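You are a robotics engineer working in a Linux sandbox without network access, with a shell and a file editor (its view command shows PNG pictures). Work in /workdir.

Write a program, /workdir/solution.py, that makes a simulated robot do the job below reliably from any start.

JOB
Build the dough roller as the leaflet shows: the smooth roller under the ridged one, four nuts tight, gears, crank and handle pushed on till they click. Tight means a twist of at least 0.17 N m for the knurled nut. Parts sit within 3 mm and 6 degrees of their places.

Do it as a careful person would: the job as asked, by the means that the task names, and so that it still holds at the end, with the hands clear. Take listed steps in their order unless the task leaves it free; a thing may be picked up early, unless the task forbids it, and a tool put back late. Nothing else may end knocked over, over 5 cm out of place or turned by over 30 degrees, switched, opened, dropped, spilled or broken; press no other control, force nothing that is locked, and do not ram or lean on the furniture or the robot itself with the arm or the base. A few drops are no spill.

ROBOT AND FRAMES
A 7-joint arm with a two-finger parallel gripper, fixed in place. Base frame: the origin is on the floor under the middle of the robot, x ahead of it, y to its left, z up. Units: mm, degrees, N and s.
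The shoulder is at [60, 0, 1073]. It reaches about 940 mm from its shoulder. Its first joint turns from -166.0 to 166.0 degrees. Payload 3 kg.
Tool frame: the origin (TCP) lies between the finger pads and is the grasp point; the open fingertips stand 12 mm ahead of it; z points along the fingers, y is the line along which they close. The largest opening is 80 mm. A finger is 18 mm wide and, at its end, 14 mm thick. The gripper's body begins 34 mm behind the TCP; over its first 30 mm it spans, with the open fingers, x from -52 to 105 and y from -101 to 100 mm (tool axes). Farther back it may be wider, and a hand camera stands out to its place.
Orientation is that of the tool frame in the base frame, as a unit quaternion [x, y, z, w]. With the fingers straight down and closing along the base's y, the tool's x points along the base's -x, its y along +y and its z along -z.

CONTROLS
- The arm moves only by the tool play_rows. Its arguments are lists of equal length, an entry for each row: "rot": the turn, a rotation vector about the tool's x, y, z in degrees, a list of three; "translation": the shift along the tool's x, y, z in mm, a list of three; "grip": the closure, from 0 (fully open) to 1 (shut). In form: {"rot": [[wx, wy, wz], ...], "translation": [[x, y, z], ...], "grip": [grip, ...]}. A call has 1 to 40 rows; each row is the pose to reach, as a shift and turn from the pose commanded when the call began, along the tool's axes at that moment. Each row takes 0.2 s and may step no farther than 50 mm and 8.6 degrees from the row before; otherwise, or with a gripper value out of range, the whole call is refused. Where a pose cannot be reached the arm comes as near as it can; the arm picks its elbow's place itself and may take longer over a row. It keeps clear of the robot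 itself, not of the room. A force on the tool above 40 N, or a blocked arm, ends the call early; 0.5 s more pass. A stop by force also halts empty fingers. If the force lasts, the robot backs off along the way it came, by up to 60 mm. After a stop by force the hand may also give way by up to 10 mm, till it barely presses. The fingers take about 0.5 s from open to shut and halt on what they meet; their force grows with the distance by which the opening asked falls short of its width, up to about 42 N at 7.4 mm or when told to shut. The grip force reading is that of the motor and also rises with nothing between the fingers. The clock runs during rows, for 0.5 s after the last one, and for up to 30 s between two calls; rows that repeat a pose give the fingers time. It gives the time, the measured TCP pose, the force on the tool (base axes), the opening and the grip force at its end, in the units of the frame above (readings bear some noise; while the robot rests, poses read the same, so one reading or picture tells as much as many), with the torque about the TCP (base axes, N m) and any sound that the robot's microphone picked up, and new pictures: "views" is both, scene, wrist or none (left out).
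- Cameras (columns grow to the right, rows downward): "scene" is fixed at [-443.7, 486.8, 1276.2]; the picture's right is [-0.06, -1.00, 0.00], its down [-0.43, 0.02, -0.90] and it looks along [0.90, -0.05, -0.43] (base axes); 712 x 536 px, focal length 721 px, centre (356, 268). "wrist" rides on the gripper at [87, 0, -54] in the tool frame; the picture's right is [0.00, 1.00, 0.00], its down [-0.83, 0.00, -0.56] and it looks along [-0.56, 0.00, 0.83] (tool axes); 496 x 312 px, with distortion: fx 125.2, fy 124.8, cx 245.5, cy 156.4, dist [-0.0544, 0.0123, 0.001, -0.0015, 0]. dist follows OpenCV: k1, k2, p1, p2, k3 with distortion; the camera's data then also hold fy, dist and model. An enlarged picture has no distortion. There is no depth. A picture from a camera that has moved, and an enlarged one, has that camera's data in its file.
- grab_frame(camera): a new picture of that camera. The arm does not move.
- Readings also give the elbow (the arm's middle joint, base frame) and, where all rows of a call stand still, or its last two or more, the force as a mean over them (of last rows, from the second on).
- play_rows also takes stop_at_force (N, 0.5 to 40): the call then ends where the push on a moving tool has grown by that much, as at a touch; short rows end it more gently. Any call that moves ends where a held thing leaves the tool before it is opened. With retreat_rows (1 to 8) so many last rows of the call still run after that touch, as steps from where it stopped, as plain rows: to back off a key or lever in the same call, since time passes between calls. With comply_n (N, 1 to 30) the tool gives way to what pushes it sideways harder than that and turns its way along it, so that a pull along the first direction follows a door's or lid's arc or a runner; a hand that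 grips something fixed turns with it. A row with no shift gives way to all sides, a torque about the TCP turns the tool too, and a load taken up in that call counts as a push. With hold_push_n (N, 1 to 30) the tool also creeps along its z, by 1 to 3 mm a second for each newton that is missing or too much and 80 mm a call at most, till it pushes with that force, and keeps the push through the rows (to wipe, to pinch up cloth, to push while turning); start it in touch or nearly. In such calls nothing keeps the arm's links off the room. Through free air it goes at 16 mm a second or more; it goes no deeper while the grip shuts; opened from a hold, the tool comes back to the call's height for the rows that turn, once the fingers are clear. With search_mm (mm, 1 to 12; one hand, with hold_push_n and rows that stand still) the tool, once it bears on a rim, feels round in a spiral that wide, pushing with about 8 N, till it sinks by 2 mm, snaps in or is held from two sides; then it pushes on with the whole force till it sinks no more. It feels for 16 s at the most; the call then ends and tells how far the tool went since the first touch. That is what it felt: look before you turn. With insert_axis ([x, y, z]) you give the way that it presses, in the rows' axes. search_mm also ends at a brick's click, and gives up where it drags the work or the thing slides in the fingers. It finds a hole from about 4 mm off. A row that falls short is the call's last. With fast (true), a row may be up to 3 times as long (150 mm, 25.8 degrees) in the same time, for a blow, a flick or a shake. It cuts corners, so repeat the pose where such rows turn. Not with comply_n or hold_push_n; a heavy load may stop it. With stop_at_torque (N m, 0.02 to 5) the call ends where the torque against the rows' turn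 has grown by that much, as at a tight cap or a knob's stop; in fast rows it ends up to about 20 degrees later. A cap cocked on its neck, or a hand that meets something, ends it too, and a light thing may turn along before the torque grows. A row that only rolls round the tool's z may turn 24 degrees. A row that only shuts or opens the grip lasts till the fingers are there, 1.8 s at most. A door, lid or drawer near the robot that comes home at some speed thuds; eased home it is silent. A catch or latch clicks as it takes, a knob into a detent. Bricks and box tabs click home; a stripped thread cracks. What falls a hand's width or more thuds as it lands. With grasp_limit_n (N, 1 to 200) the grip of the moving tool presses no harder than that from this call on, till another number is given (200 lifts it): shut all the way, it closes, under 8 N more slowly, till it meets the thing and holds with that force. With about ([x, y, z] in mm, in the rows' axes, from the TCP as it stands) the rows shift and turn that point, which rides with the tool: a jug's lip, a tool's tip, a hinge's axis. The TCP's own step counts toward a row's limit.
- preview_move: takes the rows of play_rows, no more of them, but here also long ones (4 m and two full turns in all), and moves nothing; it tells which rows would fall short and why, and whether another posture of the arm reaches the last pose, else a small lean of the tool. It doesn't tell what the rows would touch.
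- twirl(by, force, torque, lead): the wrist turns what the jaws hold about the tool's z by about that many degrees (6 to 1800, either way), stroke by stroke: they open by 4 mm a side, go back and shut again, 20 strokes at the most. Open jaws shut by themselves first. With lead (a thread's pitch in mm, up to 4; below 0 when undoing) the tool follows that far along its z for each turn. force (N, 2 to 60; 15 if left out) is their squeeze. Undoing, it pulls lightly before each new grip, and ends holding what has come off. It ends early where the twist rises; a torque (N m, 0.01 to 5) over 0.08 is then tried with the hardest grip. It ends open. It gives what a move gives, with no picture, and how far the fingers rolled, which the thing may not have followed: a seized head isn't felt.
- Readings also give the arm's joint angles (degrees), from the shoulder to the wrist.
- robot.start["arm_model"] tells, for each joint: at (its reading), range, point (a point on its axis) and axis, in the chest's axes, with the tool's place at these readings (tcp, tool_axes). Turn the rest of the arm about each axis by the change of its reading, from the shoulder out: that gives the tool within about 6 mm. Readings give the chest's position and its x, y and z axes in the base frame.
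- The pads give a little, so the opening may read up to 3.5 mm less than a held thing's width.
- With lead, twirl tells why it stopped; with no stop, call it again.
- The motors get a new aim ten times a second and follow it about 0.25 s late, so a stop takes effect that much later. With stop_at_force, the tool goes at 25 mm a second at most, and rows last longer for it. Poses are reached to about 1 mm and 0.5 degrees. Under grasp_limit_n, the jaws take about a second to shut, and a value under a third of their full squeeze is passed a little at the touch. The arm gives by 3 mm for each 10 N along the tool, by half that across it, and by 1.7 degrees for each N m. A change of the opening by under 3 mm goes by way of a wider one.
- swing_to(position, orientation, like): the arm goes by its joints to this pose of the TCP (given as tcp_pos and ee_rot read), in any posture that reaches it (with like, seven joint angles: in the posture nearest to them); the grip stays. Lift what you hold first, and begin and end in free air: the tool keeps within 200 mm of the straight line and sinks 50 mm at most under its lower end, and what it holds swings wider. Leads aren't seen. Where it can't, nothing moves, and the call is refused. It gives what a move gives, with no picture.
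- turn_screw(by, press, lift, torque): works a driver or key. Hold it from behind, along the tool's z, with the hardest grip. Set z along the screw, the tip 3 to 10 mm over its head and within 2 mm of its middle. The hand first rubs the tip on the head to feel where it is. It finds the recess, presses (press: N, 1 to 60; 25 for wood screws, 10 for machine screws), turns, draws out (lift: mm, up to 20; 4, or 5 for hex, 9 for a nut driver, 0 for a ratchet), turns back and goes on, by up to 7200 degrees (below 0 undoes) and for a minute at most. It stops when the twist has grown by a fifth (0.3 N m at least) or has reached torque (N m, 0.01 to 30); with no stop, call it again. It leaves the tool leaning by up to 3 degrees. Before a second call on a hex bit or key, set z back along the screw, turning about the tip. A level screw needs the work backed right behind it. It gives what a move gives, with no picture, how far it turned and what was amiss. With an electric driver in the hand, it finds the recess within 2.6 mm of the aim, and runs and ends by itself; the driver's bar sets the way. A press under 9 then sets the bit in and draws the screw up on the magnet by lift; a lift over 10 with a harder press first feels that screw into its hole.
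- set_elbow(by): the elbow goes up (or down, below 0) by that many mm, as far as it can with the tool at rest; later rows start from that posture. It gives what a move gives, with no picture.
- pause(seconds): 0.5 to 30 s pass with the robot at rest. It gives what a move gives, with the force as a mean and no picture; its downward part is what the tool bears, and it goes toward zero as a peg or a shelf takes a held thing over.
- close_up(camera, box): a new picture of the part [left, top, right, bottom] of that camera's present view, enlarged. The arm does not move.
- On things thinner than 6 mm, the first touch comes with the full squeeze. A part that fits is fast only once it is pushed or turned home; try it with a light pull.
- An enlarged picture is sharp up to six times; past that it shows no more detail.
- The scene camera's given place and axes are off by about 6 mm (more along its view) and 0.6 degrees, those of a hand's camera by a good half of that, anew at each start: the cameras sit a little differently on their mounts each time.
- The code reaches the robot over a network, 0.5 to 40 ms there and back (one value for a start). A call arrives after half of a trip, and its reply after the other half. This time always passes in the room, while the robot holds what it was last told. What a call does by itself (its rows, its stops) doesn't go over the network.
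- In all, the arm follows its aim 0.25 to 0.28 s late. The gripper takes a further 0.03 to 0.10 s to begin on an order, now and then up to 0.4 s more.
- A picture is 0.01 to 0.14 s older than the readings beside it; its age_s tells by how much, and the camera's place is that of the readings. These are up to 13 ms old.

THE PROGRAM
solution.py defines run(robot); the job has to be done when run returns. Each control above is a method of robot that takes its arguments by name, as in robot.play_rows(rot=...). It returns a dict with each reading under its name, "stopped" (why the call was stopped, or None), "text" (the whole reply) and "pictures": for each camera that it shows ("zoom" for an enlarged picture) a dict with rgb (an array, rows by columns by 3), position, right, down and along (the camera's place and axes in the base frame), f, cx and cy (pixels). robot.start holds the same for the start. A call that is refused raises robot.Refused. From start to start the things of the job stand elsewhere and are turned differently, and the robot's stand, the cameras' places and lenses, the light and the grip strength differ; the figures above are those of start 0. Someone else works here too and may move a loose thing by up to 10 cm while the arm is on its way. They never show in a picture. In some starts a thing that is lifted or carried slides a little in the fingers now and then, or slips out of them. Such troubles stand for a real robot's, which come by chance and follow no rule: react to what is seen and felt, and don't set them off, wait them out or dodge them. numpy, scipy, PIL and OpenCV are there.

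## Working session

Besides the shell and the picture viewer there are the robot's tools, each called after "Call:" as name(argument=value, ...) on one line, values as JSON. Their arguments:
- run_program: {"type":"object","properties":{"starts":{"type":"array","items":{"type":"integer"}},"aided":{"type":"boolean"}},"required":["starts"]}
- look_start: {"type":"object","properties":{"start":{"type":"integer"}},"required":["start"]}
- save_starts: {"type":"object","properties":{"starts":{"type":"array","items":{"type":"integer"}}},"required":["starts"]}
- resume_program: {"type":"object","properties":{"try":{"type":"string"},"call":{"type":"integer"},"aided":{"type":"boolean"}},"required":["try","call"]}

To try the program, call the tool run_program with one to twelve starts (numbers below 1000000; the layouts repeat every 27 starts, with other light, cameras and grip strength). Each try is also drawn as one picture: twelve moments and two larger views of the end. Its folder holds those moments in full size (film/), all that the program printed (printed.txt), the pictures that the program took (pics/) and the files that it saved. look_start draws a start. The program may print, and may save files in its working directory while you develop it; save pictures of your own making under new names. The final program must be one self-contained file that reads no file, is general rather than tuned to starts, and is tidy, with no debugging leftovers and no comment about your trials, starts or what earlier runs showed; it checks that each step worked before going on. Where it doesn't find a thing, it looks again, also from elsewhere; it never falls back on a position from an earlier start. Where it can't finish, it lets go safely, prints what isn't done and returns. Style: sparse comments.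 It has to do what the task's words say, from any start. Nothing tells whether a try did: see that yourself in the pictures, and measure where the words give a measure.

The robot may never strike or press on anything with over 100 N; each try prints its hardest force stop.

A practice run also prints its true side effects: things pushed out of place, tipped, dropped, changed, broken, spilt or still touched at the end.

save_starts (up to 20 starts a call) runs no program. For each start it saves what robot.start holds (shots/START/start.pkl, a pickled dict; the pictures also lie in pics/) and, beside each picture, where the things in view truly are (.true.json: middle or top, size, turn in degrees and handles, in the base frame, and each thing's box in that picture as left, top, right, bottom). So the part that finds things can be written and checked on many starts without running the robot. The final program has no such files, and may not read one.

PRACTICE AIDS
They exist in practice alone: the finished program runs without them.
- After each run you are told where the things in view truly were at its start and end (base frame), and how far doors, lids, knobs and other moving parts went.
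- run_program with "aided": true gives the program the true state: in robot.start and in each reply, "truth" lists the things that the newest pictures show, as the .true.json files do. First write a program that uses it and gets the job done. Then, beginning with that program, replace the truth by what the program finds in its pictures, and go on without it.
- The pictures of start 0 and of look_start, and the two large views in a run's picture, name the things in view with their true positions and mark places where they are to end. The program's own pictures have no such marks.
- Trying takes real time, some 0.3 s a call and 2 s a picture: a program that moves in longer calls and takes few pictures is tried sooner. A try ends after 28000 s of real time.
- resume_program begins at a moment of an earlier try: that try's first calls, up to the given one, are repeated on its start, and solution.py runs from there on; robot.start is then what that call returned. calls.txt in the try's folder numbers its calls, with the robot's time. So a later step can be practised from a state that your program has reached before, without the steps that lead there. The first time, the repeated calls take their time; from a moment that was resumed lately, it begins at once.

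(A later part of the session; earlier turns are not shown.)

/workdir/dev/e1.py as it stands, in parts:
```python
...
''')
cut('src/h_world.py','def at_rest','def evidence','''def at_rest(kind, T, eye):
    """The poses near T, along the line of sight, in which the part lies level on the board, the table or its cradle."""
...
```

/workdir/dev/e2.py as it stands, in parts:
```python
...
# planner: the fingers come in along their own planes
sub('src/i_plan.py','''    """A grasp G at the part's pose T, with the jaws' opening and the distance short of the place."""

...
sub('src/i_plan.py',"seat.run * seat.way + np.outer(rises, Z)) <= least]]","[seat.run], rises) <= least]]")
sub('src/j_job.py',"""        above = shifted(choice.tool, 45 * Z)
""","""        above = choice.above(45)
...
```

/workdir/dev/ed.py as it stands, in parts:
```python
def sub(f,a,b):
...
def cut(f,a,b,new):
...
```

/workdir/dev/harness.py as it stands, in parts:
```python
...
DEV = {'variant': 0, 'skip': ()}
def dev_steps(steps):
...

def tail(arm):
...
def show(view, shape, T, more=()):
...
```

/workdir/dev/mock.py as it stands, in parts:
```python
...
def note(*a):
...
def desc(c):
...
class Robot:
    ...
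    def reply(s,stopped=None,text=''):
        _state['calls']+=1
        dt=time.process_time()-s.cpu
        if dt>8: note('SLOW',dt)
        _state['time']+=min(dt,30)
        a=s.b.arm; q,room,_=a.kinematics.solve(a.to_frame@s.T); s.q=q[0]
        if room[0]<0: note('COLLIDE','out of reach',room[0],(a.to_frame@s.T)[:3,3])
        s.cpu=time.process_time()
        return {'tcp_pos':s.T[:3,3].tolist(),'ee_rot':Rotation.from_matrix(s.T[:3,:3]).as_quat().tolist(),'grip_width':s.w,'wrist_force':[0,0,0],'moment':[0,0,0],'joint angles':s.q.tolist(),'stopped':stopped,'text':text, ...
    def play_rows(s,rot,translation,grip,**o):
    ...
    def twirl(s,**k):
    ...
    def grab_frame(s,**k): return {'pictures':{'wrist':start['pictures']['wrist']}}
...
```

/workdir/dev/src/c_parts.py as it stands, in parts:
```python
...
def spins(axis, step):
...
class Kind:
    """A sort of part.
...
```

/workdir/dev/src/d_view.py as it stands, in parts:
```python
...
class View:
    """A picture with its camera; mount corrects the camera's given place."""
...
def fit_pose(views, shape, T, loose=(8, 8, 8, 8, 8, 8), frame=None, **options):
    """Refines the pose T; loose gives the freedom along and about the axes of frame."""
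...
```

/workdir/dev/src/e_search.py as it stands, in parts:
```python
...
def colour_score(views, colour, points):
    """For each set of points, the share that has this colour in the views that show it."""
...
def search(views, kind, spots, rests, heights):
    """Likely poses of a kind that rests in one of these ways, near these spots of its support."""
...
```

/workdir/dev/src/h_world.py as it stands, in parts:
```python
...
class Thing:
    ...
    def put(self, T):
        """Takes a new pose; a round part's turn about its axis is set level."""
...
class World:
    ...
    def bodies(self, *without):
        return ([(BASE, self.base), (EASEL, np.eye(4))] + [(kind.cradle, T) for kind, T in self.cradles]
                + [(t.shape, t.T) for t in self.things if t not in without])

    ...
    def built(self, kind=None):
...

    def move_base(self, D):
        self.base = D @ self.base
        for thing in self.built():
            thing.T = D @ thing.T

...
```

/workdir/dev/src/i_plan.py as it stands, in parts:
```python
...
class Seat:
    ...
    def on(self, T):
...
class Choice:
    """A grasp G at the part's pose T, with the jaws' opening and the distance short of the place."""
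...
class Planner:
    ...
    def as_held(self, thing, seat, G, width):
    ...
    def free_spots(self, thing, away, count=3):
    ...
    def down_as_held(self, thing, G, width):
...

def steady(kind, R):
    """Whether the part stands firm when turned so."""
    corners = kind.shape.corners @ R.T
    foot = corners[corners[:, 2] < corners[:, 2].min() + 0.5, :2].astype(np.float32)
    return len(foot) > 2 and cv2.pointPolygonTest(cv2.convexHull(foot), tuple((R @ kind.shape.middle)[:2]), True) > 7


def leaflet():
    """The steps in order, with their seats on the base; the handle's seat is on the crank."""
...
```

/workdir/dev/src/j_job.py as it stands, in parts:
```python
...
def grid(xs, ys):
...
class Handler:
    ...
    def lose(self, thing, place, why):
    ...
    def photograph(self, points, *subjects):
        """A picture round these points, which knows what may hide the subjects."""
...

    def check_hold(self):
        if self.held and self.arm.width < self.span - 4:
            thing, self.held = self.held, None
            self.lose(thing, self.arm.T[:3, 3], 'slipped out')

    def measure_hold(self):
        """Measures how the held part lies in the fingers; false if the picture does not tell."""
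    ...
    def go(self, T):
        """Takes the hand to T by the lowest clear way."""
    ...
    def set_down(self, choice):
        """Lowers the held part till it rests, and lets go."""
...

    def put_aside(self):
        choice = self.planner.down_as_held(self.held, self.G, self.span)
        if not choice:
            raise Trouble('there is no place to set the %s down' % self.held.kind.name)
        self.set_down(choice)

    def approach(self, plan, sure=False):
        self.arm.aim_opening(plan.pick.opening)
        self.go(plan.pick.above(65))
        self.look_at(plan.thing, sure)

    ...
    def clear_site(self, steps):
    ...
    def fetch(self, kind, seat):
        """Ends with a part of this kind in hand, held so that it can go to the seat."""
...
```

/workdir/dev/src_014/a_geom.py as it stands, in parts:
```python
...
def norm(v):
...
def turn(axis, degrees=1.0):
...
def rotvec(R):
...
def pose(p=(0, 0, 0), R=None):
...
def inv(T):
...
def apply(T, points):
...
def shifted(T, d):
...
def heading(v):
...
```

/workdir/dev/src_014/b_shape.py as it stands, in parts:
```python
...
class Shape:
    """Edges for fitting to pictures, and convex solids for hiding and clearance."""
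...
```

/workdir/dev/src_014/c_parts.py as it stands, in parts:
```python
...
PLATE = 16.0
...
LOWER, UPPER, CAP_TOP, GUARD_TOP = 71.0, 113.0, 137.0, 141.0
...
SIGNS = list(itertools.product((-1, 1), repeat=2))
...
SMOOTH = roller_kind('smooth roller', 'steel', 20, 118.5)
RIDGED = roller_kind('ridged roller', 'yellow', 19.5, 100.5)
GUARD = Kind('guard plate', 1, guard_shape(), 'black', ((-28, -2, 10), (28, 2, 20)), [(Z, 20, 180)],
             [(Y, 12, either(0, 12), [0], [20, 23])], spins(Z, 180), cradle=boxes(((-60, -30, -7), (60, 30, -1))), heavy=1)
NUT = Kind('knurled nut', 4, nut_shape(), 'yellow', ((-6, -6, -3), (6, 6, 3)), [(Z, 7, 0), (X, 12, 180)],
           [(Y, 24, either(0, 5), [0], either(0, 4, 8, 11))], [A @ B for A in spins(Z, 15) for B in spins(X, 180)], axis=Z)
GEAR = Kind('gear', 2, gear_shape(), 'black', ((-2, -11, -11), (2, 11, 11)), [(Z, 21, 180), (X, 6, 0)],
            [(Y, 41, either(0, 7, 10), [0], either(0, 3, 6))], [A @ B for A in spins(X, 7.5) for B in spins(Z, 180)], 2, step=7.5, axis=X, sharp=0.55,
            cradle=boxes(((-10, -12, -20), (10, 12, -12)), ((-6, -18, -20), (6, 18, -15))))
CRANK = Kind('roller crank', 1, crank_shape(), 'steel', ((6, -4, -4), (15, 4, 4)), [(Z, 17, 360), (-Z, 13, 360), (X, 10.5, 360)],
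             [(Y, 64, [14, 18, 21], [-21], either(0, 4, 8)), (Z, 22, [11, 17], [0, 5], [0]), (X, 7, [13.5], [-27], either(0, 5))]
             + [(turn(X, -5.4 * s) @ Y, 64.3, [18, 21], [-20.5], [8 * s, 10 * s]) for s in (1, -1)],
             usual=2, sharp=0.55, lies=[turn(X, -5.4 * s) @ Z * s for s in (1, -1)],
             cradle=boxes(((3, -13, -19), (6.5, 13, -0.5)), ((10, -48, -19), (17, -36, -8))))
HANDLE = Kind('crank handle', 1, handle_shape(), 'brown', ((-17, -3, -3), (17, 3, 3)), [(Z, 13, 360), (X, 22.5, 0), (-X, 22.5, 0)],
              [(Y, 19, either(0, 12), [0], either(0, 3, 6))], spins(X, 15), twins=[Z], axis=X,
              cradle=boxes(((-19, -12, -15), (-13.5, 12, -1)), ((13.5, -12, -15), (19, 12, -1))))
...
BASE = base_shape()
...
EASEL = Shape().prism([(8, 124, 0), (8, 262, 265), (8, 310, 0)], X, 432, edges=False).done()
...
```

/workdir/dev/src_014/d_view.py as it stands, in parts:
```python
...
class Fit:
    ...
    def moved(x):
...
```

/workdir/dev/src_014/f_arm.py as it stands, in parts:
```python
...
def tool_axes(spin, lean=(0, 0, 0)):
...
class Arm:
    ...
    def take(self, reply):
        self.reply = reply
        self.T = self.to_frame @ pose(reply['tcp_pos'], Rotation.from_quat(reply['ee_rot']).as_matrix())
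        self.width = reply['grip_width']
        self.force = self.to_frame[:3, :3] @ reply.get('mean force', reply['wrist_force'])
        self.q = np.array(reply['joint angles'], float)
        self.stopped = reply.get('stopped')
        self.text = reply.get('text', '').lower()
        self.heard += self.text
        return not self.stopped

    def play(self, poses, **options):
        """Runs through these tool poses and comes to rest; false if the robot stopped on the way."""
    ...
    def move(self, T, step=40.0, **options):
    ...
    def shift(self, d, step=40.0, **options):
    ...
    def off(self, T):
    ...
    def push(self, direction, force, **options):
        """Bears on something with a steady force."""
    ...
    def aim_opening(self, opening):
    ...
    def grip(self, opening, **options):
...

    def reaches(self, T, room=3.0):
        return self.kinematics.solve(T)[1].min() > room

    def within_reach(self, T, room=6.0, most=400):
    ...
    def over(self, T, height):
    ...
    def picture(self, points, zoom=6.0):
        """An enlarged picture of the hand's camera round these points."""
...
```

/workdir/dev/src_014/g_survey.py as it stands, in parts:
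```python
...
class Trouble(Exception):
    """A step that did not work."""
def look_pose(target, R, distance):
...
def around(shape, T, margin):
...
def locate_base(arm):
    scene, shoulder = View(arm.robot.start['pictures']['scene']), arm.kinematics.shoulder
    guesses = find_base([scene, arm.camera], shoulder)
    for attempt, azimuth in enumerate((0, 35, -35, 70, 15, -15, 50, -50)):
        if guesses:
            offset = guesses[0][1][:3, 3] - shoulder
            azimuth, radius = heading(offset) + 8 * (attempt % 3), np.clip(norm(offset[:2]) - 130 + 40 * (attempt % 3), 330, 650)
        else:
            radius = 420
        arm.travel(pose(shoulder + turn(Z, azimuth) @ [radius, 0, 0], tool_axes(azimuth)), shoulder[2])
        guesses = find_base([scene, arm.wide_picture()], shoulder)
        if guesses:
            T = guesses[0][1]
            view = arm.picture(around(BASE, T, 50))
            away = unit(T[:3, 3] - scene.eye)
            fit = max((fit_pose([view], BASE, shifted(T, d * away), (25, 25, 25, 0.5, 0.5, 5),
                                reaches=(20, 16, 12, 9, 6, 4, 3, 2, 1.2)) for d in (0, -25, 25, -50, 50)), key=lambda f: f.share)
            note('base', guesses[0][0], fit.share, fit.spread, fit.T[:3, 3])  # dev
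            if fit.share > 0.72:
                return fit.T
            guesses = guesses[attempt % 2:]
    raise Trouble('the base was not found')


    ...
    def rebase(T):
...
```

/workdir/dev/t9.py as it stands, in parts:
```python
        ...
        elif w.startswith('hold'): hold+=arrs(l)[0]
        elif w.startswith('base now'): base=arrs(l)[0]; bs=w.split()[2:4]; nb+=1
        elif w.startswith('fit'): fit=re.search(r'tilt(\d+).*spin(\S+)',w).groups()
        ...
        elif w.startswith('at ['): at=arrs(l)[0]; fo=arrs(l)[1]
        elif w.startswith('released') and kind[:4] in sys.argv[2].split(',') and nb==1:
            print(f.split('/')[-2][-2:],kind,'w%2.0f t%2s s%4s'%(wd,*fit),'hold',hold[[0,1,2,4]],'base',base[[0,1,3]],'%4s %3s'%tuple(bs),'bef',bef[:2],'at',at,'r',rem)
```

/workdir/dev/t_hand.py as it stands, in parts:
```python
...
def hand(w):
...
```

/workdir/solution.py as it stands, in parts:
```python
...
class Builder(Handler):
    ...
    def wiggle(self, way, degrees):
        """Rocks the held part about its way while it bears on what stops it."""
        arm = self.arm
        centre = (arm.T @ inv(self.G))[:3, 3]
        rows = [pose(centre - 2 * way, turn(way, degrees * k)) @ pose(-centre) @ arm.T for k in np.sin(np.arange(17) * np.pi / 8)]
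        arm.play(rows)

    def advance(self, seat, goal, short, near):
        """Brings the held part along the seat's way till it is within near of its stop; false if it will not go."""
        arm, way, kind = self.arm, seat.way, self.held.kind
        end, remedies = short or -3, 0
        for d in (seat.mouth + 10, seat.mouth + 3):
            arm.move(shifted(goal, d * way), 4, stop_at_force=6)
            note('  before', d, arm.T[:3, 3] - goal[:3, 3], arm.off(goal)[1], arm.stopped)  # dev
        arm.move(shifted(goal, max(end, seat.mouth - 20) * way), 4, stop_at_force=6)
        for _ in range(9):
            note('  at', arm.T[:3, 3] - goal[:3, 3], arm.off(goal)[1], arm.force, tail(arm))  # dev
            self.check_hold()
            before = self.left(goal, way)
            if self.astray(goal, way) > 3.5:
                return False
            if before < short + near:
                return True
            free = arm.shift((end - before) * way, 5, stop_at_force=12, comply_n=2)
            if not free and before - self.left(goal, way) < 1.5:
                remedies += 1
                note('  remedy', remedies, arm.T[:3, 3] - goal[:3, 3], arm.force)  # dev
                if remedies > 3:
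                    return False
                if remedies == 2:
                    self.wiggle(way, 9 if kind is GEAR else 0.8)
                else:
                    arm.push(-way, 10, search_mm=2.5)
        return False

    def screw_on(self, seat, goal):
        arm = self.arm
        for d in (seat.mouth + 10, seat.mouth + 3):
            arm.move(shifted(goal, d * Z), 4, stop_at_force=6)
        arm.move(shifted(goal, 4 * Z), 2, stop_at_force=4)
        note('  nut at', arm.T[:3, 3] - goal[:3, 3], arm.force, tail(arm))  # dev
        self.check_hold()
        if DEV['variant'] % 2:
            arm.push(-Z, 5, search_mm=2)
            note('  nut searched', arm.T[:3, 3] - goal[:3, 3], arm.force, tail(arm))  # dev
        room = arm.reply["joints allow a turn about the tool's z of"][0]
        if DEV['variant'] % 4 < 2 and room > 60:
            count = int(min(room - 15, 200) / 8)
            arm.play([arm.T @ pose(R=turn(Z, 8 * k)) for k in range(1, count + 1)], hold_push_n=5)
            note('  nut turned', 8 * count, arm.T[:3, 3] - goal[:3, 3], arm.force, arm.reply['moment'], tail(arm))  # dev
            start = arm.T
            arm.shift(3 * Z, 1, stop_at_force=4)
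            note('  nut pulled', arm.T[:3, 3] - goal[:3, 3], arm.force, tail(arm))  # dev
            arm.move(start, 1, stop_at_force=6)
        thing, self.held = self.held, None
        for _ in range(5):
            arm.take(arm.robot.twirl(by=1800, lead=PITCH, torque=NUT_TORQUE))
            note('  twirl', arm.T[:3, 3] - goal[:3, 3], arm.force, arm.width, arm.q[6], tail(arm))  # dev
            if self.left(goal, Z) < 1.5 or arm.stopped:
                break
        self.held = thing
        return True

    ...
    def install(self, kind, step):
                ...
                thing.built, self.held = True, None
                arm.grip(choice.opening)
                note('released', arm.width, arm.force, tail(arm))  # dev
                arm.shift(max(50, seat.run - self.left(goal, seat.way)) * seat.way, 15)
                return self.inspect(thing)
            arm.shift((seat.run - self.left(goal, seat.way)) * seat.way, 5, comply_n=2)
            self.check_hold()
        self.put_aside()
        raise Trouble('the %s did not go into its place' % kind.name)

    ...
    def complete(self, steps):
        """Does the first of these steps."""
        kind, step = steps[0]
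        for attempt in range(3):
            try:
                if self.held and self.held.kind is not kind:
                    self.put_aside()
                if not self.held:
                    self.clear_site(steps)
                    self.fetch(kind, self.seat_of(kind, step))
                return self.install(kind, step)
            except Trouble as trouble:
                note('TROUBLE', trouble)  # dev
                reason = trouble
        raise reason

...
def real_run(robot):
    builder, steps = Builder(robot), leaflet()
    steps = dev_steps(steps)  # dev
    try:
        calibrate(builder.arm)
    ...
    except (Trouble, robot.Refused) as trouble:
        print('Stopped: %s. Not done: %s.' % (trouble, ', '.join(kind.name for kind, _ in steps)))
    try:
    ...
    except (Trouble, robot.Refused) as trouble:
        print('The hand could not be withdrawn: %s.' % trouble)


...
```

```bash
cd /workdir/dev; cat > e3.py <<'E'
from ed import *
s=open('src/b_shape.py').read().rstrip('\n')+'''


def joined(bodies):
    """One shape made of several at their poses."""
    s = Shape()
    for shape, T in bodies:
        R, rows = T[:3, :3], shape.rows
        s.rows += list(np.hstack([apply(T, rows[:, :3]), (rows[:, 3:12].reshape(-1, 3) @ R.T).reshape(-1, 9), rows[:, 12:]]))
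        s.tubes += [(apply(T, centres), R @ axis, radius, weight) for centres, axis, radius, weight in shape.tubes]
        s.solids += [(normals @ R.T, offsets + normals @ R.T @ T[:3, 3]) for normals, offsets in shape.solids]
        s.hulls += [apply(T, hull) for hull in shape.hulls]
        s.skin.append(apply(T, shape.skin))
    return s.done()
'''
open('src/b_shape.py','w').write(s)
sub('src/h_world.py',"return ([(BASE, self.base), (EASEL, np.eye(4))] + [","return ([(BASE, self.base)] * (BASE not in without) + [(EASEL, np.eye(4))] + [")
sub('src/h_world.py','''    def move_base(self, D):
''','''    def fixed(self):
        return [t for t in self.built() if t.kind not in (CRANK, HANDLE)]

    def work(self):
        """The base and the parts fixed on it, as one shape."""
        return joined([(BASE, np.eye(4))] + [(t.shape, inv(self.base) @ t.T) for t in self.fixed()])

    def move_base(self, T):
        D = T @ inv(self.base)
''')
sub('src/h_world.py',"        self.base = D @ self.base\n","        self.base = T\n")
sub('src/f_arm.py',"        self.heard += self.text\n","        self.heard += ''.join(row for row in self.text.splitlines() if row.startswith('heard'))\n")
sub('src/f_arm.py','''    def reaches(self, T''','''    def clicked(self):
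        return max(self.heard.rfind('snap'), self.heard.rfind('click')) > self.heard.rfind('pop')

    def reaches(self, T''')
sub('src/j_job.py','''    def check_hold(self):
        if self.held and self.arm.width < self.span - 4:
            thing, self.held = self.held, None
''','''    def slipped(self):
        return self.arm.width < self.span - 4

    def check_hold(self):
        if self.held and self.slipped():
            thing, self.held = self.held, None
            self.arm.grip(min(self.span + 6, 80))
''')
cut('src/j_job.py','    def put_aside','    def approach','''    def put_aside(self):
        self.set_down(self.planner.down_as_held(self.held, self.G, self.span) or self.planner.down_anyhow(self.held, self.G, self.span))

''')
sub('src/i_plan.py','''

def steady(kind, R):''','''
    def down_anyhow(self, thing, G, width):
        """A free spot where the part is let go as it hangs under an upright hand."""
        for spot in self.free_spots(thing, False):
            T = pose(spot, tool_axes(heading(spot - self.arm.kinematics.shoulder))) @ inv(G)
            lowest = min(apply(T, thing.shape.corners)[:, 2].min(), -14.0)
            return Choice(0.0, G, width, shifted(T, -lowest * Z), min(width + 15, 80), 0)
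        raise Trouble('there is no place to set the %s down' % thing.kind.name)


def steady(kind, R):''')
sub('src/g_survey.py','''    scene, shoulder = View(arm.robot.start['pictures']['scene']), arm.kinematics.shoulder
''','''    arm.rebase(arm.to_frame)
    scene, shoulder = View(arm.robot.grab_frame(camera='scene')['pictures']['scene']), arm.kinematics.shoulder
''')
E
python e3.py; cat > src/k_build.py <<'E'
# ---------------------------------------------------------------- putting together

NUT_TORQUE, PITCH = 0.25, 1.0


class Builder(Handler):
    def measure_base(self, place):
        """The shift of the work near place, as seen from here; None if it is not where it was thought to be."""
        world = self.world
        view = self.photograph([place + [90 * a, 70 * b, -30] for a, b in SIGNS] + [place + 30 * Z], BASE, *world.fixed())
        fit = fit_pose([view], world.work(), world.base, (1, 1, 0.4, 0.02, 0.02, 0.4), pose(place), reaches=(2, 1.5, 1, 0.7))
        note('base now', fit.share, fit.count, fit.x[[0, 1, 2, 5]], fit.sigma[[0, 1, 2, 5]])  # dev
        show(view, world.work(), fit.T)  # dev
        if fit.count < 50:
            return np.eye(4)
        if fit.share > 0.55 and norm(fit.x[:2]) < 2.2 and abs(fit.x[5]) < 1.0:
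            return fit.T @ inv(world.base)

    def relocate_base(self):
        """Measures the base anew from two sides, looking past whatever is held."""
        world, work = self.world, self.world.work()

        def pictures(margin):
            T = look_pose(apply(world.base, (0, 0, 60)), tool_axes(90, 10 * X), 300)
            for side in sorted((-240, 240), key=lambda x: abs(T[0, 3] + x - self.arm.T[0, 3])):
                self.go(self.arm.within_reach(shifted(T, side * X)))
                yield self.photograph(around(work, world.base, margin), BASE, *world.fixed())

        def best(views, starts, tries):
            return max((fit_pose(views, work, T, (6, 6, 0.2, 0.02, 0.02, 3), reaches=(6, 4, 3, 2, 1.5, 1, 0.7), tries=tries, good=0.7)
                        for T in starts), key=lambda f: f.share * min(f.count, 300))

        views = list(pictures(20))
        fit = best(views, [world.base], 12)
        if fit.share < 0.6:
            views = list(pictures(120))
            kind = Kind('base', 1, work, 'green', ((-95, -70, PLATE), (-62, -45, PLATE)), [(Z, PLATE, 360)], [])
            x, y = apply(world.base, kind.paint.mean(0))[:2]
            found = search(views, kind, grid((x - 160, x + 160), (y - 160, y + 160)), kind.rests, [0])
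            fit = best(views, [world.base] + [pose((*T[:2, 3], 0), turn(Z, heading(T[:3, 0]))) for T in found], 0)
        note('relocate', fit.share, fit.count, fit.T[:3, 3], heading(fit.T[:3, 0]))  # dev
        show(views[-1], work, fit.T)  # dev
        if fit.share < 0.5:
            raise Trouble('the base is not where it was')
        world.move_base(pose((*fit.T[:2, 3], 0), turn(Z, heading(fit.T[:3, 0]))))

    def look_from_side(self):
        self.go(self.arm.within_reach(look_pose(apply(self.world.base, (115, 0, LOWER)), tool_axes(180), 190)))

    def measure_crank(self, anywhere):
        """Follows the crank, which turns freely on its axle, and tells how it has moved."""
        crank, handles = self.world.built(CRANK)[0], self.world.built(HANDLE)
        view = self.photograph(around(crank.shape, crank.T, 55 if anywhere else 12), crank, *handles)
        work = joined([(t.shape, inv(crank.T) @ t.T) for t in [crank] + handles])
        starts = [crank.T @ S for S in (spins(X, 6) if anywhere else [np.eye(4)])]
        fits = [fit_pose([view], work, T, (1.5, 0.6, 0.6, 3, 0.3, 0.3), T, reaches=(3, 2, 1.5, 1, 0.7)) for T in starts]
        fit = max(fits, key=lambda f: f.share * f.count ** 0.5)
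        note('crank now', fit.share, fit.count, fit.x, fit.T[:3, 3], np.degrees(np.arctan2(fit.T[2, 1], fit.T[1, 1])))  # dev
        show(view, work, fit.T)  # dev
        D = fit.T @ inv(crank.T) if fit.share > 0.55 and fit.count > 25 else np.eye(4)
        for thing in [crank] + handles:
            thing.put(D @ thing.T)
        return D

    def seat_of(self, kind, seat):
        return seat.on(self.world.built(CRANK)[0].T if kind is HANDLE else self.world.base)

    def left(self, goal, way):
        return (self.arm.T[:3, 3] - goal[:3, 3]) @ way

    def astray(self, goal, way):
        return norm(np.cross(self.arm.T[:3, 3] - goal[:3, 3], way))

    def wiggle(self, way, degrees):
        """Rocks the held part about its way while it bears on what stops it."""
        arm = self.arm
        centre = (arm.T @ inv(self.G))[:3, 3]
        rows = [pose(centre - 2 * way, turn(way, degrees * k)) @ pose(-centre) @ arm.T for k in np.sin(np.arange(17) * np.pi / 8)]
        arm.play(rows)

    def line_up(self, seat, goal):
        for d in (seat.mouth + 10, seat.mouth + 3):
            self.arm.move(shifted(goal, d * seat.way), 4, stop_at_force=6)
        note('  before', self.arm.T[:3, 3] - goal[:3, 3], self.arm.off(goal)[1], self.arm.stopped)  # dev
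        self.check_hold()

    def advance(self, seat, goal, short, near):
        """Brings the held part along the seat's way till it is within near of its stop; false if it will not go."""
        arm, way, kind = self.arm, seat.way, self.held.kind
        end, remedies = short or -3, 0
        arm.move(shifted(goal, max(end, seat.mouth - 20) * way), 4, stop_at_force=6)
        for _ in range(10):
            note('  at', arm.T[:3, 3] - goal[:3, 3], arm.off(goal)[1], arm.force, tail(arm))  # dev
            before = self.left(goal, way)
            if arm.clicked() or self.slipped() and before < seat.mouth - 4 and way[2] > 0.5:
                return True
            self.check_hold()
            if self.astray(goal, way) > 4 or before < short - 7:
                return False
            if before < short + near:
                return True
            arm.shift((end - before) * way, 5, stop_at_force=12, comply_n=2)
            if before - self.left(goal, way) < 1.5 and self.left(goal, way) > short + near and not arm.clicked():
                remedies += 1
                note('  remedy', remedies, arm.T[:3, 3] - goal[:3, 3], arm.force)  # dev
                if remedies > 3:
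                    break
                if remedies == 2:
                    self.wiggle(way, 9 if kind is GEAR else 0.8)
                else:
                    arm.push(-way, 10, search_mm=2.5)
        return self.left(goal, way) < short + 2.5

    def screw_on(self, seat, goal):
        arm = self.arm
        variant = (DEV['variant'] + len(self.world.built(NUT))) % 4
        arm.move(shifted(goal, 4 * Z), 2, stop_at_force=4)
        note('  nut at', variant, arm.T[:3, 3] - goal[:3, 3], arm.force, self.G[:3, 3], tail(arm))  # dev
        self.check_hold()
        if variant % 2:
            arm.push(-Z, 5, search_mm=2)
            note('  nut searched', arm.T[:3, 3] - goal[:3, 3], arm.force, tail(arm))  # dev
        room = arm.reply["joints allow a turn about the tool's z of"][0]
        if variant >= 2 and room > 60:
            count = int(min(room - 15, 200) / 8)
            arm.play([arm.T @ pose(R=turn(Z, 8 * k)) for k in range(1, count + 1)], hold_push_n=5)
            note('  nut turned', 8 * count, arm.T[:3, 3] - goal[:3, 3], arm.force, arm.reply['moment'], tail(arm))  # dev
            start = arm.T
            arm.shift(4 * Z, 0.5, stop_at_force=8)
            note('  nut pulled', arm.T[:3, 3] - goal[:3, 3], arm.force, tail(arm))  # dev
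            arm.move(start, 1, stop_at_force=8)
        for by in (360, 1800, 1800, 1800, 1800):
            arm.take(arm.robot.twirl(by=by, lead=PITCH, torque=NUT_TORQUE))
            note('  twirl', arm.T[:3, 3] - goal[:3, 3], arm.force, arm.width, arm.q[6], tail(arm))  # dev
            arm.aim_opening(arm.width)
            T = shifted(self.held.T if 0 else goal @ inv(self.G), self.left(goal, Z) * Z)
            view = arm.picture(around(NUT.shape, T, 20))
            fit = fit_pose([view], NUT.shape, T, (0.5, 0.5, 4, 1, 1, 1), tries=10, good=0.75)
            note('  nut seen', fit.share, fit.T[:3, 3], fit.T[:3, 3] - arm.T[:3, 3])  # dev
            show(view, NUT.shape, fit.T)  # dev
            if arm.stopped and self.left(goal, Z) < 3:
                break
        return True

    def click_on(self, seat, goal):
        arm, way = self.arm, seat.way
        entered = self.advance(seat, goal, 0, 4)
        for force in (8, 12, 16):
            if entered and not arm.clicked():
                arm.shift(-(self.left(goal, way) + 8) * way, 1.5, stop_at_force=max(force - arm.force @ way, 3))
                note('  push', force, arm.T[:3, 3] - goal[:3, 3], arm.force, arm.width, tail(arm))  # dev
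        return arm.clicked()

    def install(self, kind, step):
        """Takes the held part to its seat and puts it in."""
        arm, thing, failures, relocated = self.arm, self.held, 0, False
        for _ in range(7):
            if kind is HANDLE:
                self.look_from_side()
                self.measure_crank(True)
            seat = self.seat_of(kind, step)
            choice = self.planner.as_held(thing, seat, self.G, self.span)
            if not choice or failures == 3:
                break
            note('fit', desc(choice))  # dev
            self.go(shifted(choice.tool, seat.run * seat.way))
            self.measure_hold()
            D = self.measure_crank(False) if kind is HANDLE else self.measure_base(choice.T[:3, 3])
            if D is None and not relocated:
                self.relocate_base()
                relocated = True
                continue
            T = choice.T if D is None else D @ choice.T
            goal = T @ self.G
            if norm(goal[:3, 3] - choice.tool[:3, 3]) > 3 or norm(rotvec(inv(goal) @ choice.tool)) > 3:
                continue
            self.line_up(seat, goal)
            arm.heard = ''
            if kind is NUT:
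                done = self.screw_on(seat, goal)
            elif seat.way[2] < 0.5:
                done = self.click_on(seat, goal)
            else:
                done = self.advance(seat, goal, choice.short, 1.3 if kind is GUARD else 2.5)
            if done:
                thing.put(min(self.seat_of(kind, step).poses, key=lambda P: norm(P - T)))
                self.held = None
                arm.grip(choice.opening)
                note('released', arm.width, arm.force, tail(arm))  # dev
                arm.shift(max(50, seat.run - self.left(goal, seat.way)) * seat.way, 15)
                return self.inspect(thing, seat)
            arm.shift((seat.run - self.left(goal, seat.way)) * seat.way, 5, comply_n=2)
            self.check_hold()
            failures += 1
            if failures == 2:
                self.relocate_base()
                relocated = True
        self.put_aside()
        raise Trouble('the %s did not go into its place' % kind.name)

    def inspect(self, thing, seat):
        """Checks in a picture that the part stayed in its place."""
        kind, thing.built = thing.kind, True
        if seat.way[2] < 0.5:
            self.look_from_side()
        if self.measure_base(thing.middle) is None:
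            self.relocate_base()
            self.look_from_side() if seat.way[2] < 0.5 else self.go(self.arm.within_reach(look_pose(thing.middle, tool_axes(90), 200)))
        if kind in (CRANK, HANDLE):
            self.measure_crank(True)
        view = self.photograph(around(thing.shape, thing.T, 20), thing)
        fit = fit_pose([view], thing.shape, thing.T, (2, 2, 2, 2, 2, 2), tries=20, good=0.75)
        if fit.share < 0.6:
            others = [fit_pose([view], thing.shape, shifted(thing.T, d * seat.way), (2, 2, 2, 2, 2, 2)) for d in np.arange(4, seat.run, 4)]
            fit = max([fit] + [f for f in others if f.share > 0.75 and f.count > 40], key=lambda f: f.share)
        paint = colour_score([view], kind.colour, apply(fit.T, kind.paint)[None])[0]
        note('placed', kind.name, fit.share, fit.count, paint, fit.T[:3, 3] - thing.T[:3, 3], fit.x[3:], fit.T[:3, 3])  # dev
        show(view, thing.shape, fit.T)  # dev
        if fit.share < 0.35 and paint < 0.4 and fit.count > 25:
            self.lose(thing, thing.middle, 'did not stay in its place')
        if fit.share > 0.75 and (norm(fit.T[:3, 3] - thing.T[:3, 3]) > 5 or norm(fit.x[3:]) > 6):
            thing.built = False
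            thing.put(fit.T)
            raise Trouble('the %s does not sit in its place' % kind.name)
        if fit.share > 0.55 and kind in (SMOOTH, RIDGED, GEAR):
            thing.put(shifted(thing.T, np.clip((fit.T[:3, 3] - thing.T[:3, 3]) @ thing.T[:3, 0], -2, 2) * thing.T[:3, 0]))

    def complete(self, steps):
        """Does the first of these steps."""
        kind, step = steps[0]
        if self.held and self.held.kind is not kind:
            self.put_aside()
        if not self.held:
            self.clear_site(steps)
            self.fetch(kind, self.seat_of(kind, step))
        self.install(kind, step)

    def persist(self, action, *arguments, attempts=6):
        for left in reversed(range(attempts)):
            try:
                return action(*arguments)
            except (Trouble, self.arm.robot.Refused) as trouble:
                note('TROUBLE', trouble)  # dev
                if not left:
                    raise

    def withdraw(self):
        if self.held:
            self.put_aside()
        self.go(self.arm.over(self.arm.T, 320))


def run(robot):
    builder, steps = Builder(robot), leaflet()
    steps = dev_steps(steps)  # dev
    try:
        builder.persist(calibrate, builder.arm, attempts=3)
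        builder.persist(builder.take_stock, attempts=2)
        while steps:
            note('STEP', steps[0][0].name)  # dev
            builder.persist(builder.complete, steps)
            steps.pop(0)
    except (Trouble, robot.Refused) as trouble:
        print('Stopped: %s. Not done: %s.' % (trouble, ', '.join(kind.name for kind, _ in steps)))
    try:
        builder.persist(builder.withdraw, attempts=3)
    except (Trouble, robot.Refused) as trouble:
        print('The hand could not be withdrawn: %s.' % trouble)
E
cat /tmp/mk1.txt /tmp/mk2.txt | cut -c1-260
```

```text
(no output)
```

```bash
cat /tmp/mk1.txt | cut -c1-220 | head -40; cat /tmp/mk2.txt | cut -c1-220 | head -40; ps aux | grep mkthings | head; cd /workdir/dev; wc -l src/*; ls
```

```text
014_start0 12 124s missing [] [] 7 [('feed block', [-474.0, 17.0, 34.0], [-0.1, -0.06, 0.99])]
agent     5690  0.0  0.0   4320  2676 ?        S    23:32   0:00 grep mkthings
    88 src/a_geom.py
   141 src/b_shape.py
   164 src/c_parts.py
   164 src/d_view.py
   226 src/e_search.py
   230 src/f_arm.py
   108 src/g_survey.py
   233 src/h_world.py
   280 src/i_plan.py
   230 src/j_job.py
   268 src/k_build.py
  2132 total
L
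build.py
e1.py
e2.py
e3.py
ed.py
harness.py
ld.py
lib.py
mkthings.py
mock.py
mont.py
mount2.npy
src
src_014
t1.py
t10.py
t11.py
t12.py
t13.py
t2.py
t3.py
t4.py
t5.py
t6.py
t7.py
t8.py
t9.py
t_base.py
t_cal.py
t_cal2.py
t_cal3.py
t_col.py
t_cool.py
t_find.py
t_hand.py
t_joint.py
t_leaf.py
t_meas.py
t_noise.py
t_plan.py
t_rect.py
t_search.py
tab.py
tw.py
vv.py
x_base.py
x_conf.py
x_phys.py
x_run.py
x_settle.py
x_survey.py
```

```bash
cd /workdir/dev; cat src/k_build.py
```

```text
# ---------------------------------------------------------------- putting together

NUT_TORQUE, PITCH = 0.25, 1.0


class Builder(Handler):
    def measure_base(self, place):
        """The shift of the work near place, as seen from here; None if it is not where it was thought to be."""
        world = self.world
        view = self.photograph([place + [90 * a, 70 * b, -30] for a, b in SIGNS] + [place + 30 * Z], BASE, *world.fixed())
        fit = fit_pose([view], world.work(), world.base, (1, 1, 0.4, 0.02, 0.02, 0.4), pose(place), reaches=(2, 1.5, 1, 0.7))
        note('base now', fit.share, fit.count, fit.x[[0, 1, 2, 5]], fit.sigma[[0, 1, 2, 5]])  # dev
        show(view, world.work(), fit.T)  # dev
        if fit.count < 50:
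            return np.eye(4)
        if fit.share > 0.55 and norm(fit.x[:2]) < 2.2 and abs(fit.x[5]) < 1.0:
            return fit.T @ inv(world.base)

    def relocate_base(self):
        """Measures the base anew from two sides, looking past whatever is held."""
        world, work = self.world, self.world.work()

        def pictures(margin):
            T = look_pose(apply(world.base, (0, 0, 60)), tool_axes(90, 10 * X), 300)
            for side in sorted((-240, 240), key=lambda x: abs(T[0, 3] + x - self.arm.T[0, 3])):
                self.go(self.arm.within_reach(shifted(T, side * X)))
                yield self.photograph(around(work, world.base, margin), BASE, *world.fixed())

        def best(views, starts, tries):
            return max((fit_pose(views, work, T, (6, 6, 0.2, 0.02, 0.02, 3), reaches=(6, 4, 3, 2, 1.5, 1, 0.7), tries=tries, good=0.7)
                        for T in starts), key=lambda f: f.share * min(f.count, 300))

        views = list(pictures(20))
        fit = best(views, [world.base], 12)
        if fit.share < 0.6:
            views = list(pictures(120))
            kind = Kind('base', 1, work, 'green', ((-95, -70, PLATE), (-62, -45, PLATE)), [(Z, PLATE, 360)], [])
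            x, y = apply(world.base, kind.paint.mean(0))[:2]
            found = search(views, kind, grid((x - 160, x + 160), (y - 160, y + 160)), kind.rests, [0])
            fit = best(views, [world.base] + [pose((*T[:2, 3], 0), turn(Z, heading(T[:3, 0]))) for T in found], 0)
        note('relocate', fit.share, fit.count, fit.T[:3, 3], heading(fit.T[:3, 0]))  # dev
        show(views[-1], work, fit.T)  # dev
        if fit.share < 0.5:
            raise Trouble('the base is not where it was')
        world.move_base(pose((*fit.T[:2, 3], 0), turn(Z, heading(fit.T[:3, 0]))))

    def look_from_side(self):
        self.go(self.arm.within_reach(look_pose(apply(self.world.base, (115, 0, LOWER)), tool_axes(180), 190)))

    def measure_crank(self, anywhere):
        """Follows the crank, which turns freely on its axle, and tells how it has moved."""
        crank, handles = self.world.built(CRANK)[0], self.world.built(HANDLE)
        view = self.photograph(around(crank.shape, crank.T, 55 if anywhere else 12), crank, *handles)
        work = joined([(t.shape, inv(crank.T) @ t.T) for t in [crank] + handles])
        starts = [crank.T @ S for S in (spins(X, 6) if anywhere else [np.eye(4)])]
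        fits = [fit_pose([view], work, T, (1.5, 0.6, 0.6, 3, 0.3, 0.3), T, reaches=(3, 2, 1.5, 1, 0.7)) for T in starts]
        fit = max(fits, key=lambda f: f.share * f.count ** 0.5)
        note('crank now', fit.share, fit.count, fit.x, fit.T[:3, 3], np.degrees(np.arctan2(fit.T[2, 1], fit.T[1, 1])))  # dev
        show(view, work, fit.T)  # dev
        D = fit.T @ inv(crank.T) if fit.share > 0.55 and fit.count > 25 else np.eye(4)
        for thing in [crank] + handles:
            thing.put(D @ thing.T)
        return D

    def seat_of(self, kind, seat):
        return seat.on(self.world.built(CRANK)[0].T if kind is HANDLE else self.world.base)

    def left(self, goal, way):
        return (self.arm.T[:3, 3] - goal[:3, 3]) @ way

    def astray(self, goal, way):
        return norm(np.cross(self.arm.T[:3, 3] - goal[:3, 3], way))

    def wiggle(self, way, degrees):
        """Rocks the held part about its way while it bears on what stops it."""
        arm = self.arm
        centre = (arm.T @ inv(self.G))[:3, 3]
        rows = [pose(centre - 2 * way, turn(way, degrees * k)) @ pose(-centre) @ arm.T for k in np.sin(np.arange(17) * np.pi / 8)]
        arm.play(rows)

    def line_up(self, seat, goal):
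        for d in (seat.mouth + 10, seat.mouth + 3):
            self.arm.move(shifted(goal, d * seat.way), 4, stop_at_force=6)
        note('  before', self.arm.T[:3, 3] - goal[:3, 3], self.arm.off(goal)[1], self.arm.stopped)  # dev
        self.check_hold()

    def advance(self, seat, goal, short, near):
        """Brings the held part along the seat's way till it is within near of its stop; false if it will not go."""
        arm, way, kind = self.arm, seat.way, self.held.kind
        end, remedies = short or -3, 0
        arm.move(shifted(goal, max(end, seat.mouth - 20) * way), 4, stop_at_force=6)
        for _ in range(10):
            note('  at', arm.T[:3, 3] - goal[:3, 3], arm.off(goal)[1], arm.force, tail(arm))  # dev
            before = self.left(goal, way)
            if arm.clicked() or self.slipped() and before < seat.mouth - 4 and way[2] > 0.5:
                return True
            self.check_hold()
            if self.astray(goal, way) > 4 or before < short - 7:
                return False
            if before < short + near:
                return True
            arm.shift((end - before) * way, 5, stop_at_force=12, comply_n=2)
            if before - self.left(goal, way) < 1.5 and self.left(goal, way) > short + near and not arm.clicked():
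                remedies += 1
                note('  remedy', remedies, arm.T[:3, 3] - goal[:3, 3], arm.force)  # dev
                if remedies > 3:
                    break
                if remedies == 2:
                    self.wiggle(way, 9 if kind is GEAR else 0.8)
                else:
                    arm.push(-way, 10, search_mm=2.5)
        return self.left(goal, way) < short + 2.5

    def screw_on(self, seat, goal):
        arm = self.arm
        variant = (DEV['variant'] + len(self.world.built(NUT))) % 4
        arm.move(shifted(goal, 4 * Z), 2, stop_at_force=4)
        note('  nut at', variant, arm.T[:3, 3] - goal[:3, 3], arm.force, self.G[:3, 3], tail(arm))  # dev
        self.check_hold()
        if variant % 2:
            arm.push(-Z, 5, search_mm=2)
            note('  nut searched', arm.T[:3, 3] - goal[:3, 3], arm.force, tail(arm))  # dev
        room = arm.reply["joints allow a turn about the tool's z of"][0]
        if variant >= 2 and room > 60:
            count = int(min(room - 15, 200) / 8)
            arm.play([arm.T @ pose(R=turn(Z, 8 * k)) for k in range(1, count + 1)], hold_push_n=5)
            note('  nut turned', 8 * count, arm.T[:3, 3] - goal[:3, 3], arm.force, arm.reply['moment'], tail(arm))  # dev
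            start = arm.T
            arm.shift(4 * Z, 0.5, stop_at_force=8)
            note('  nut pulled', arm.T[:3, 3] - goal[:3, 3], arm.force, tail(arm))  # dev
            arm.move(start, 1, stop_at_force=8)
        for by in (360, 1800, 1800, 1800, 1800):
            arm.take(arm.robot.twirl(by=by, lead=PITCH, torque=NUT_TORQUE))
            note('  twirl', arm.T[:3, 3] - goal[:3, 3], arm.force, arm.width, arm.q[6], tail(arm))  # dev
            arm.aim_opening(arm.width)
            T = shifted(self.held.T if 0 else goal @ inv(self.G), self.left(goal, Z) * Z)
            view = arm.picture(around(NUT.shape, T, 20))
            fit = fit_pose([view], NUT.shape, T, (0.5, 0.5, 4, 1, 1, 1), tries=10, good=0.75)
            note('  nut seen', fit.share, fit.T[:3, 3], fit.T[:3, 3] - arm.T[:3, 3])  # dev
            show(view, NUT.shape, fit.T)  # dev
            if arm.stopped and self.left(goal, Z) < 3:
                break
        return True

    def click_on(self, seat, goal):
        arm, way = self.arm, seat.way
        entered = self.advance(seat, goal, 0, 4)
        for force in (8, 12, 16):
            if entered and not arm.clicked():
                arm.shift(-(self.left(goal, way) + 8) * way, 1.5, stop_at_force=max(force - arm.force @ way, 3))
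                note('  push', force, arm.T[:3, 3] - goal[:3, 3], arm.force, arm.width, tail(arm))  # dev
        return arm.clicked()

    def install(self, kind, step):
        """Takes the held part to its seat and puts it in."""
        arm, thing, failures, relocated = self.arm, self.held, 0, False
        for _ in range(7):
            if kind is HANDLE:
                self.look_from_side()
                self.measure_crank(True)
            seat = self.seat_of(kind, step)
            choice = self.planner.as_held(thing, seat, self.G, self.span)
            if not choice or failures == 3:
                break
            note('fit', desc(choice))  # dev
            self.go(shifted(choice.tool, seat.run * seat.way))
            self.measure_hold()
            D = self.measure_crank(False) if kind is HANDLE else self.measure_base(choice.T[:3, 3])
            if D is None and not relocated:
                self.relocate_base()
                relocated = True
                continue
            T = choice.T if D is None else D @ choice.T
            goal = T @ self.G
            if norm(goal[:3, 3] - choice.tool[:3, 3]) > 3 or norm(rotvec(inv(goal) @ choice.tool)) > 3:
                continue
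            self.line_up(seat, goal)
            arm.heard = ''
            if kind is NUT:
                done = self.screw_on(seat, goal)
            elif seat.way[2] < 0.5:
                done = self.click_on(seat, goal)
            else:
                done = self.advance(seat, goal, choice.short, 1.3 if kind is GUARD else 2.5)
            if done:
                thing.put(min(self.seat_of(kind, step).poses, key=lambda P: norm(P - T)))
                self.held = None
                arm.grip(choice.opening)
                note('released', arm.width, arm.force, tail(arm))  # dev
                arm.shift(max(50, seat.run - self.left(goal, seat.way)) * seat.way, 15)
                return self.inspect(thing, seat)
            arm.shift((seat.run - self.left(goal, seat.way)) * seat.way, 5, comply_n=2)
            self.check_hold()
            failures += 1
            if failures == 2:
                self.relocate_base()
                relocated = True
        self.put_aside()
        raise Trouble('the %s did not go into its place' % kind.name)

    def inspect(self, thing, seat):
        """Checks in a picture that the part stayed in its place."""
        kind, thing.built = thing.kind, True
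        if seat.way[2] < 0.5:
            self.look_from_side()
        if self.measure_base(thing.middle) is None:
            self.relocate_base()
            self.look_from_side() if seat.way[2] < 0.5 else self.go(self.arm.within_reach(look_pose(thing.middle, tool_axes(90), 200)))
        if kind in (CRANK, HANDLE):
            self.measure_crank(True)
        view = self.photograph(around(thing.shape, thing.T, 20), thing)
        fit = fit_pose([view], thing.shape, thing.T, (2, 2, 2, 2, 2, 2), tries=20, good=0.75)
        if fit.share < 0.6:
            others = [fit_pose([view], thing.shape, shifted(thing.T, d * seat.way), (2, 2, 2, 2, 2, 2)) for d in np.arange(4, seat.run, 4)]
            fit = max([fit] + [f for f in others if f.share > 0.75 and f.count > 40], key=lambda f: f.share)
        paint = colour_score([view], kind.colour, apply(fit.T, kind.paint)[None])[0]
        note('placed', kind.name, fit.share, fit.count, paint, fit.T[:3, 3] - thing.T[:3, 3], fit.x[3:], fit.T[:3, 3])  # dev
        show(view, thing.shape, fit.T)  # dev
        if fit.share < 0.35 and paint < 0.4 and fit.count > 25:
            self.lose(thing, thing.middle, 'did not stay in its place')
        if fit.share > 0.75 and (norm(fit.T[:3, 3] - thing.T[:3, 3]) > 5 or norm(fit.x[3:]) > 6):
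            thing.built = False
            thing.put(fit.T)
            raise Trouble('the %s does not sit in its place' % kind.name)
        if fit.share > 0.55 and kind in (SMOOTH, RIDGED, GEAR):
            thing.put(shifted(thing.T, np.clip((fit.T[:3, 3] - thing.T[:3, 3]) @ thing.T[:3, 0], -2, 2) * thing.T[:3, 0]))

    def complete(self, steps):
        """Does the first of these steps."""
        kind, step = steps[0]
        if self.held and self.held.kind is not kind:
            self.put_aside()
        if not self.held:
            self.clear_site(steps)
            self.fetch(kind, self.seat_of(kind, step))
        self.install(kind, step)

    def persist(self, action, *arguments, attempts=6):
        for left in reversed(range(attempts)):
            try:
                return action(*arguments)
            except (Trouble, self.arm.robot.Refused) as trouble:
                note('TROUBLE', trouble)  # dev
                if not left:
                    raise

    def withdraw(self):
        if self.held:
            self.put_aside()
        self.go(self.arm.over(self.arm.T, 320))


def run(robot):
    builder, steps = Builder(robot), leaflet()
    steps = dev_steps(steps)  # dev
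    try:
        builder.persist(calibrate, builder.arm, attempts=3)
        builder.persist(builder.take_stock, attempts=2)
        while steps:
            note('STEP', steps[0][0].name)  # dev
            builder.persist(builder.complete, steps)
            steps.pop(0)
    except (Trouble, robot.Refused) as trouble:
        print('Stopped: %s. Not done: %s.' % (trouble, ', '.join(kind.name for kind, _ in steps)))
    try:
        builder.persist(builder.withdraw, attempts=3)
    except (Trouble, robot.Refused) as trouble:
        print('The hand could not be withdrawn: %s.' % trouble)
```

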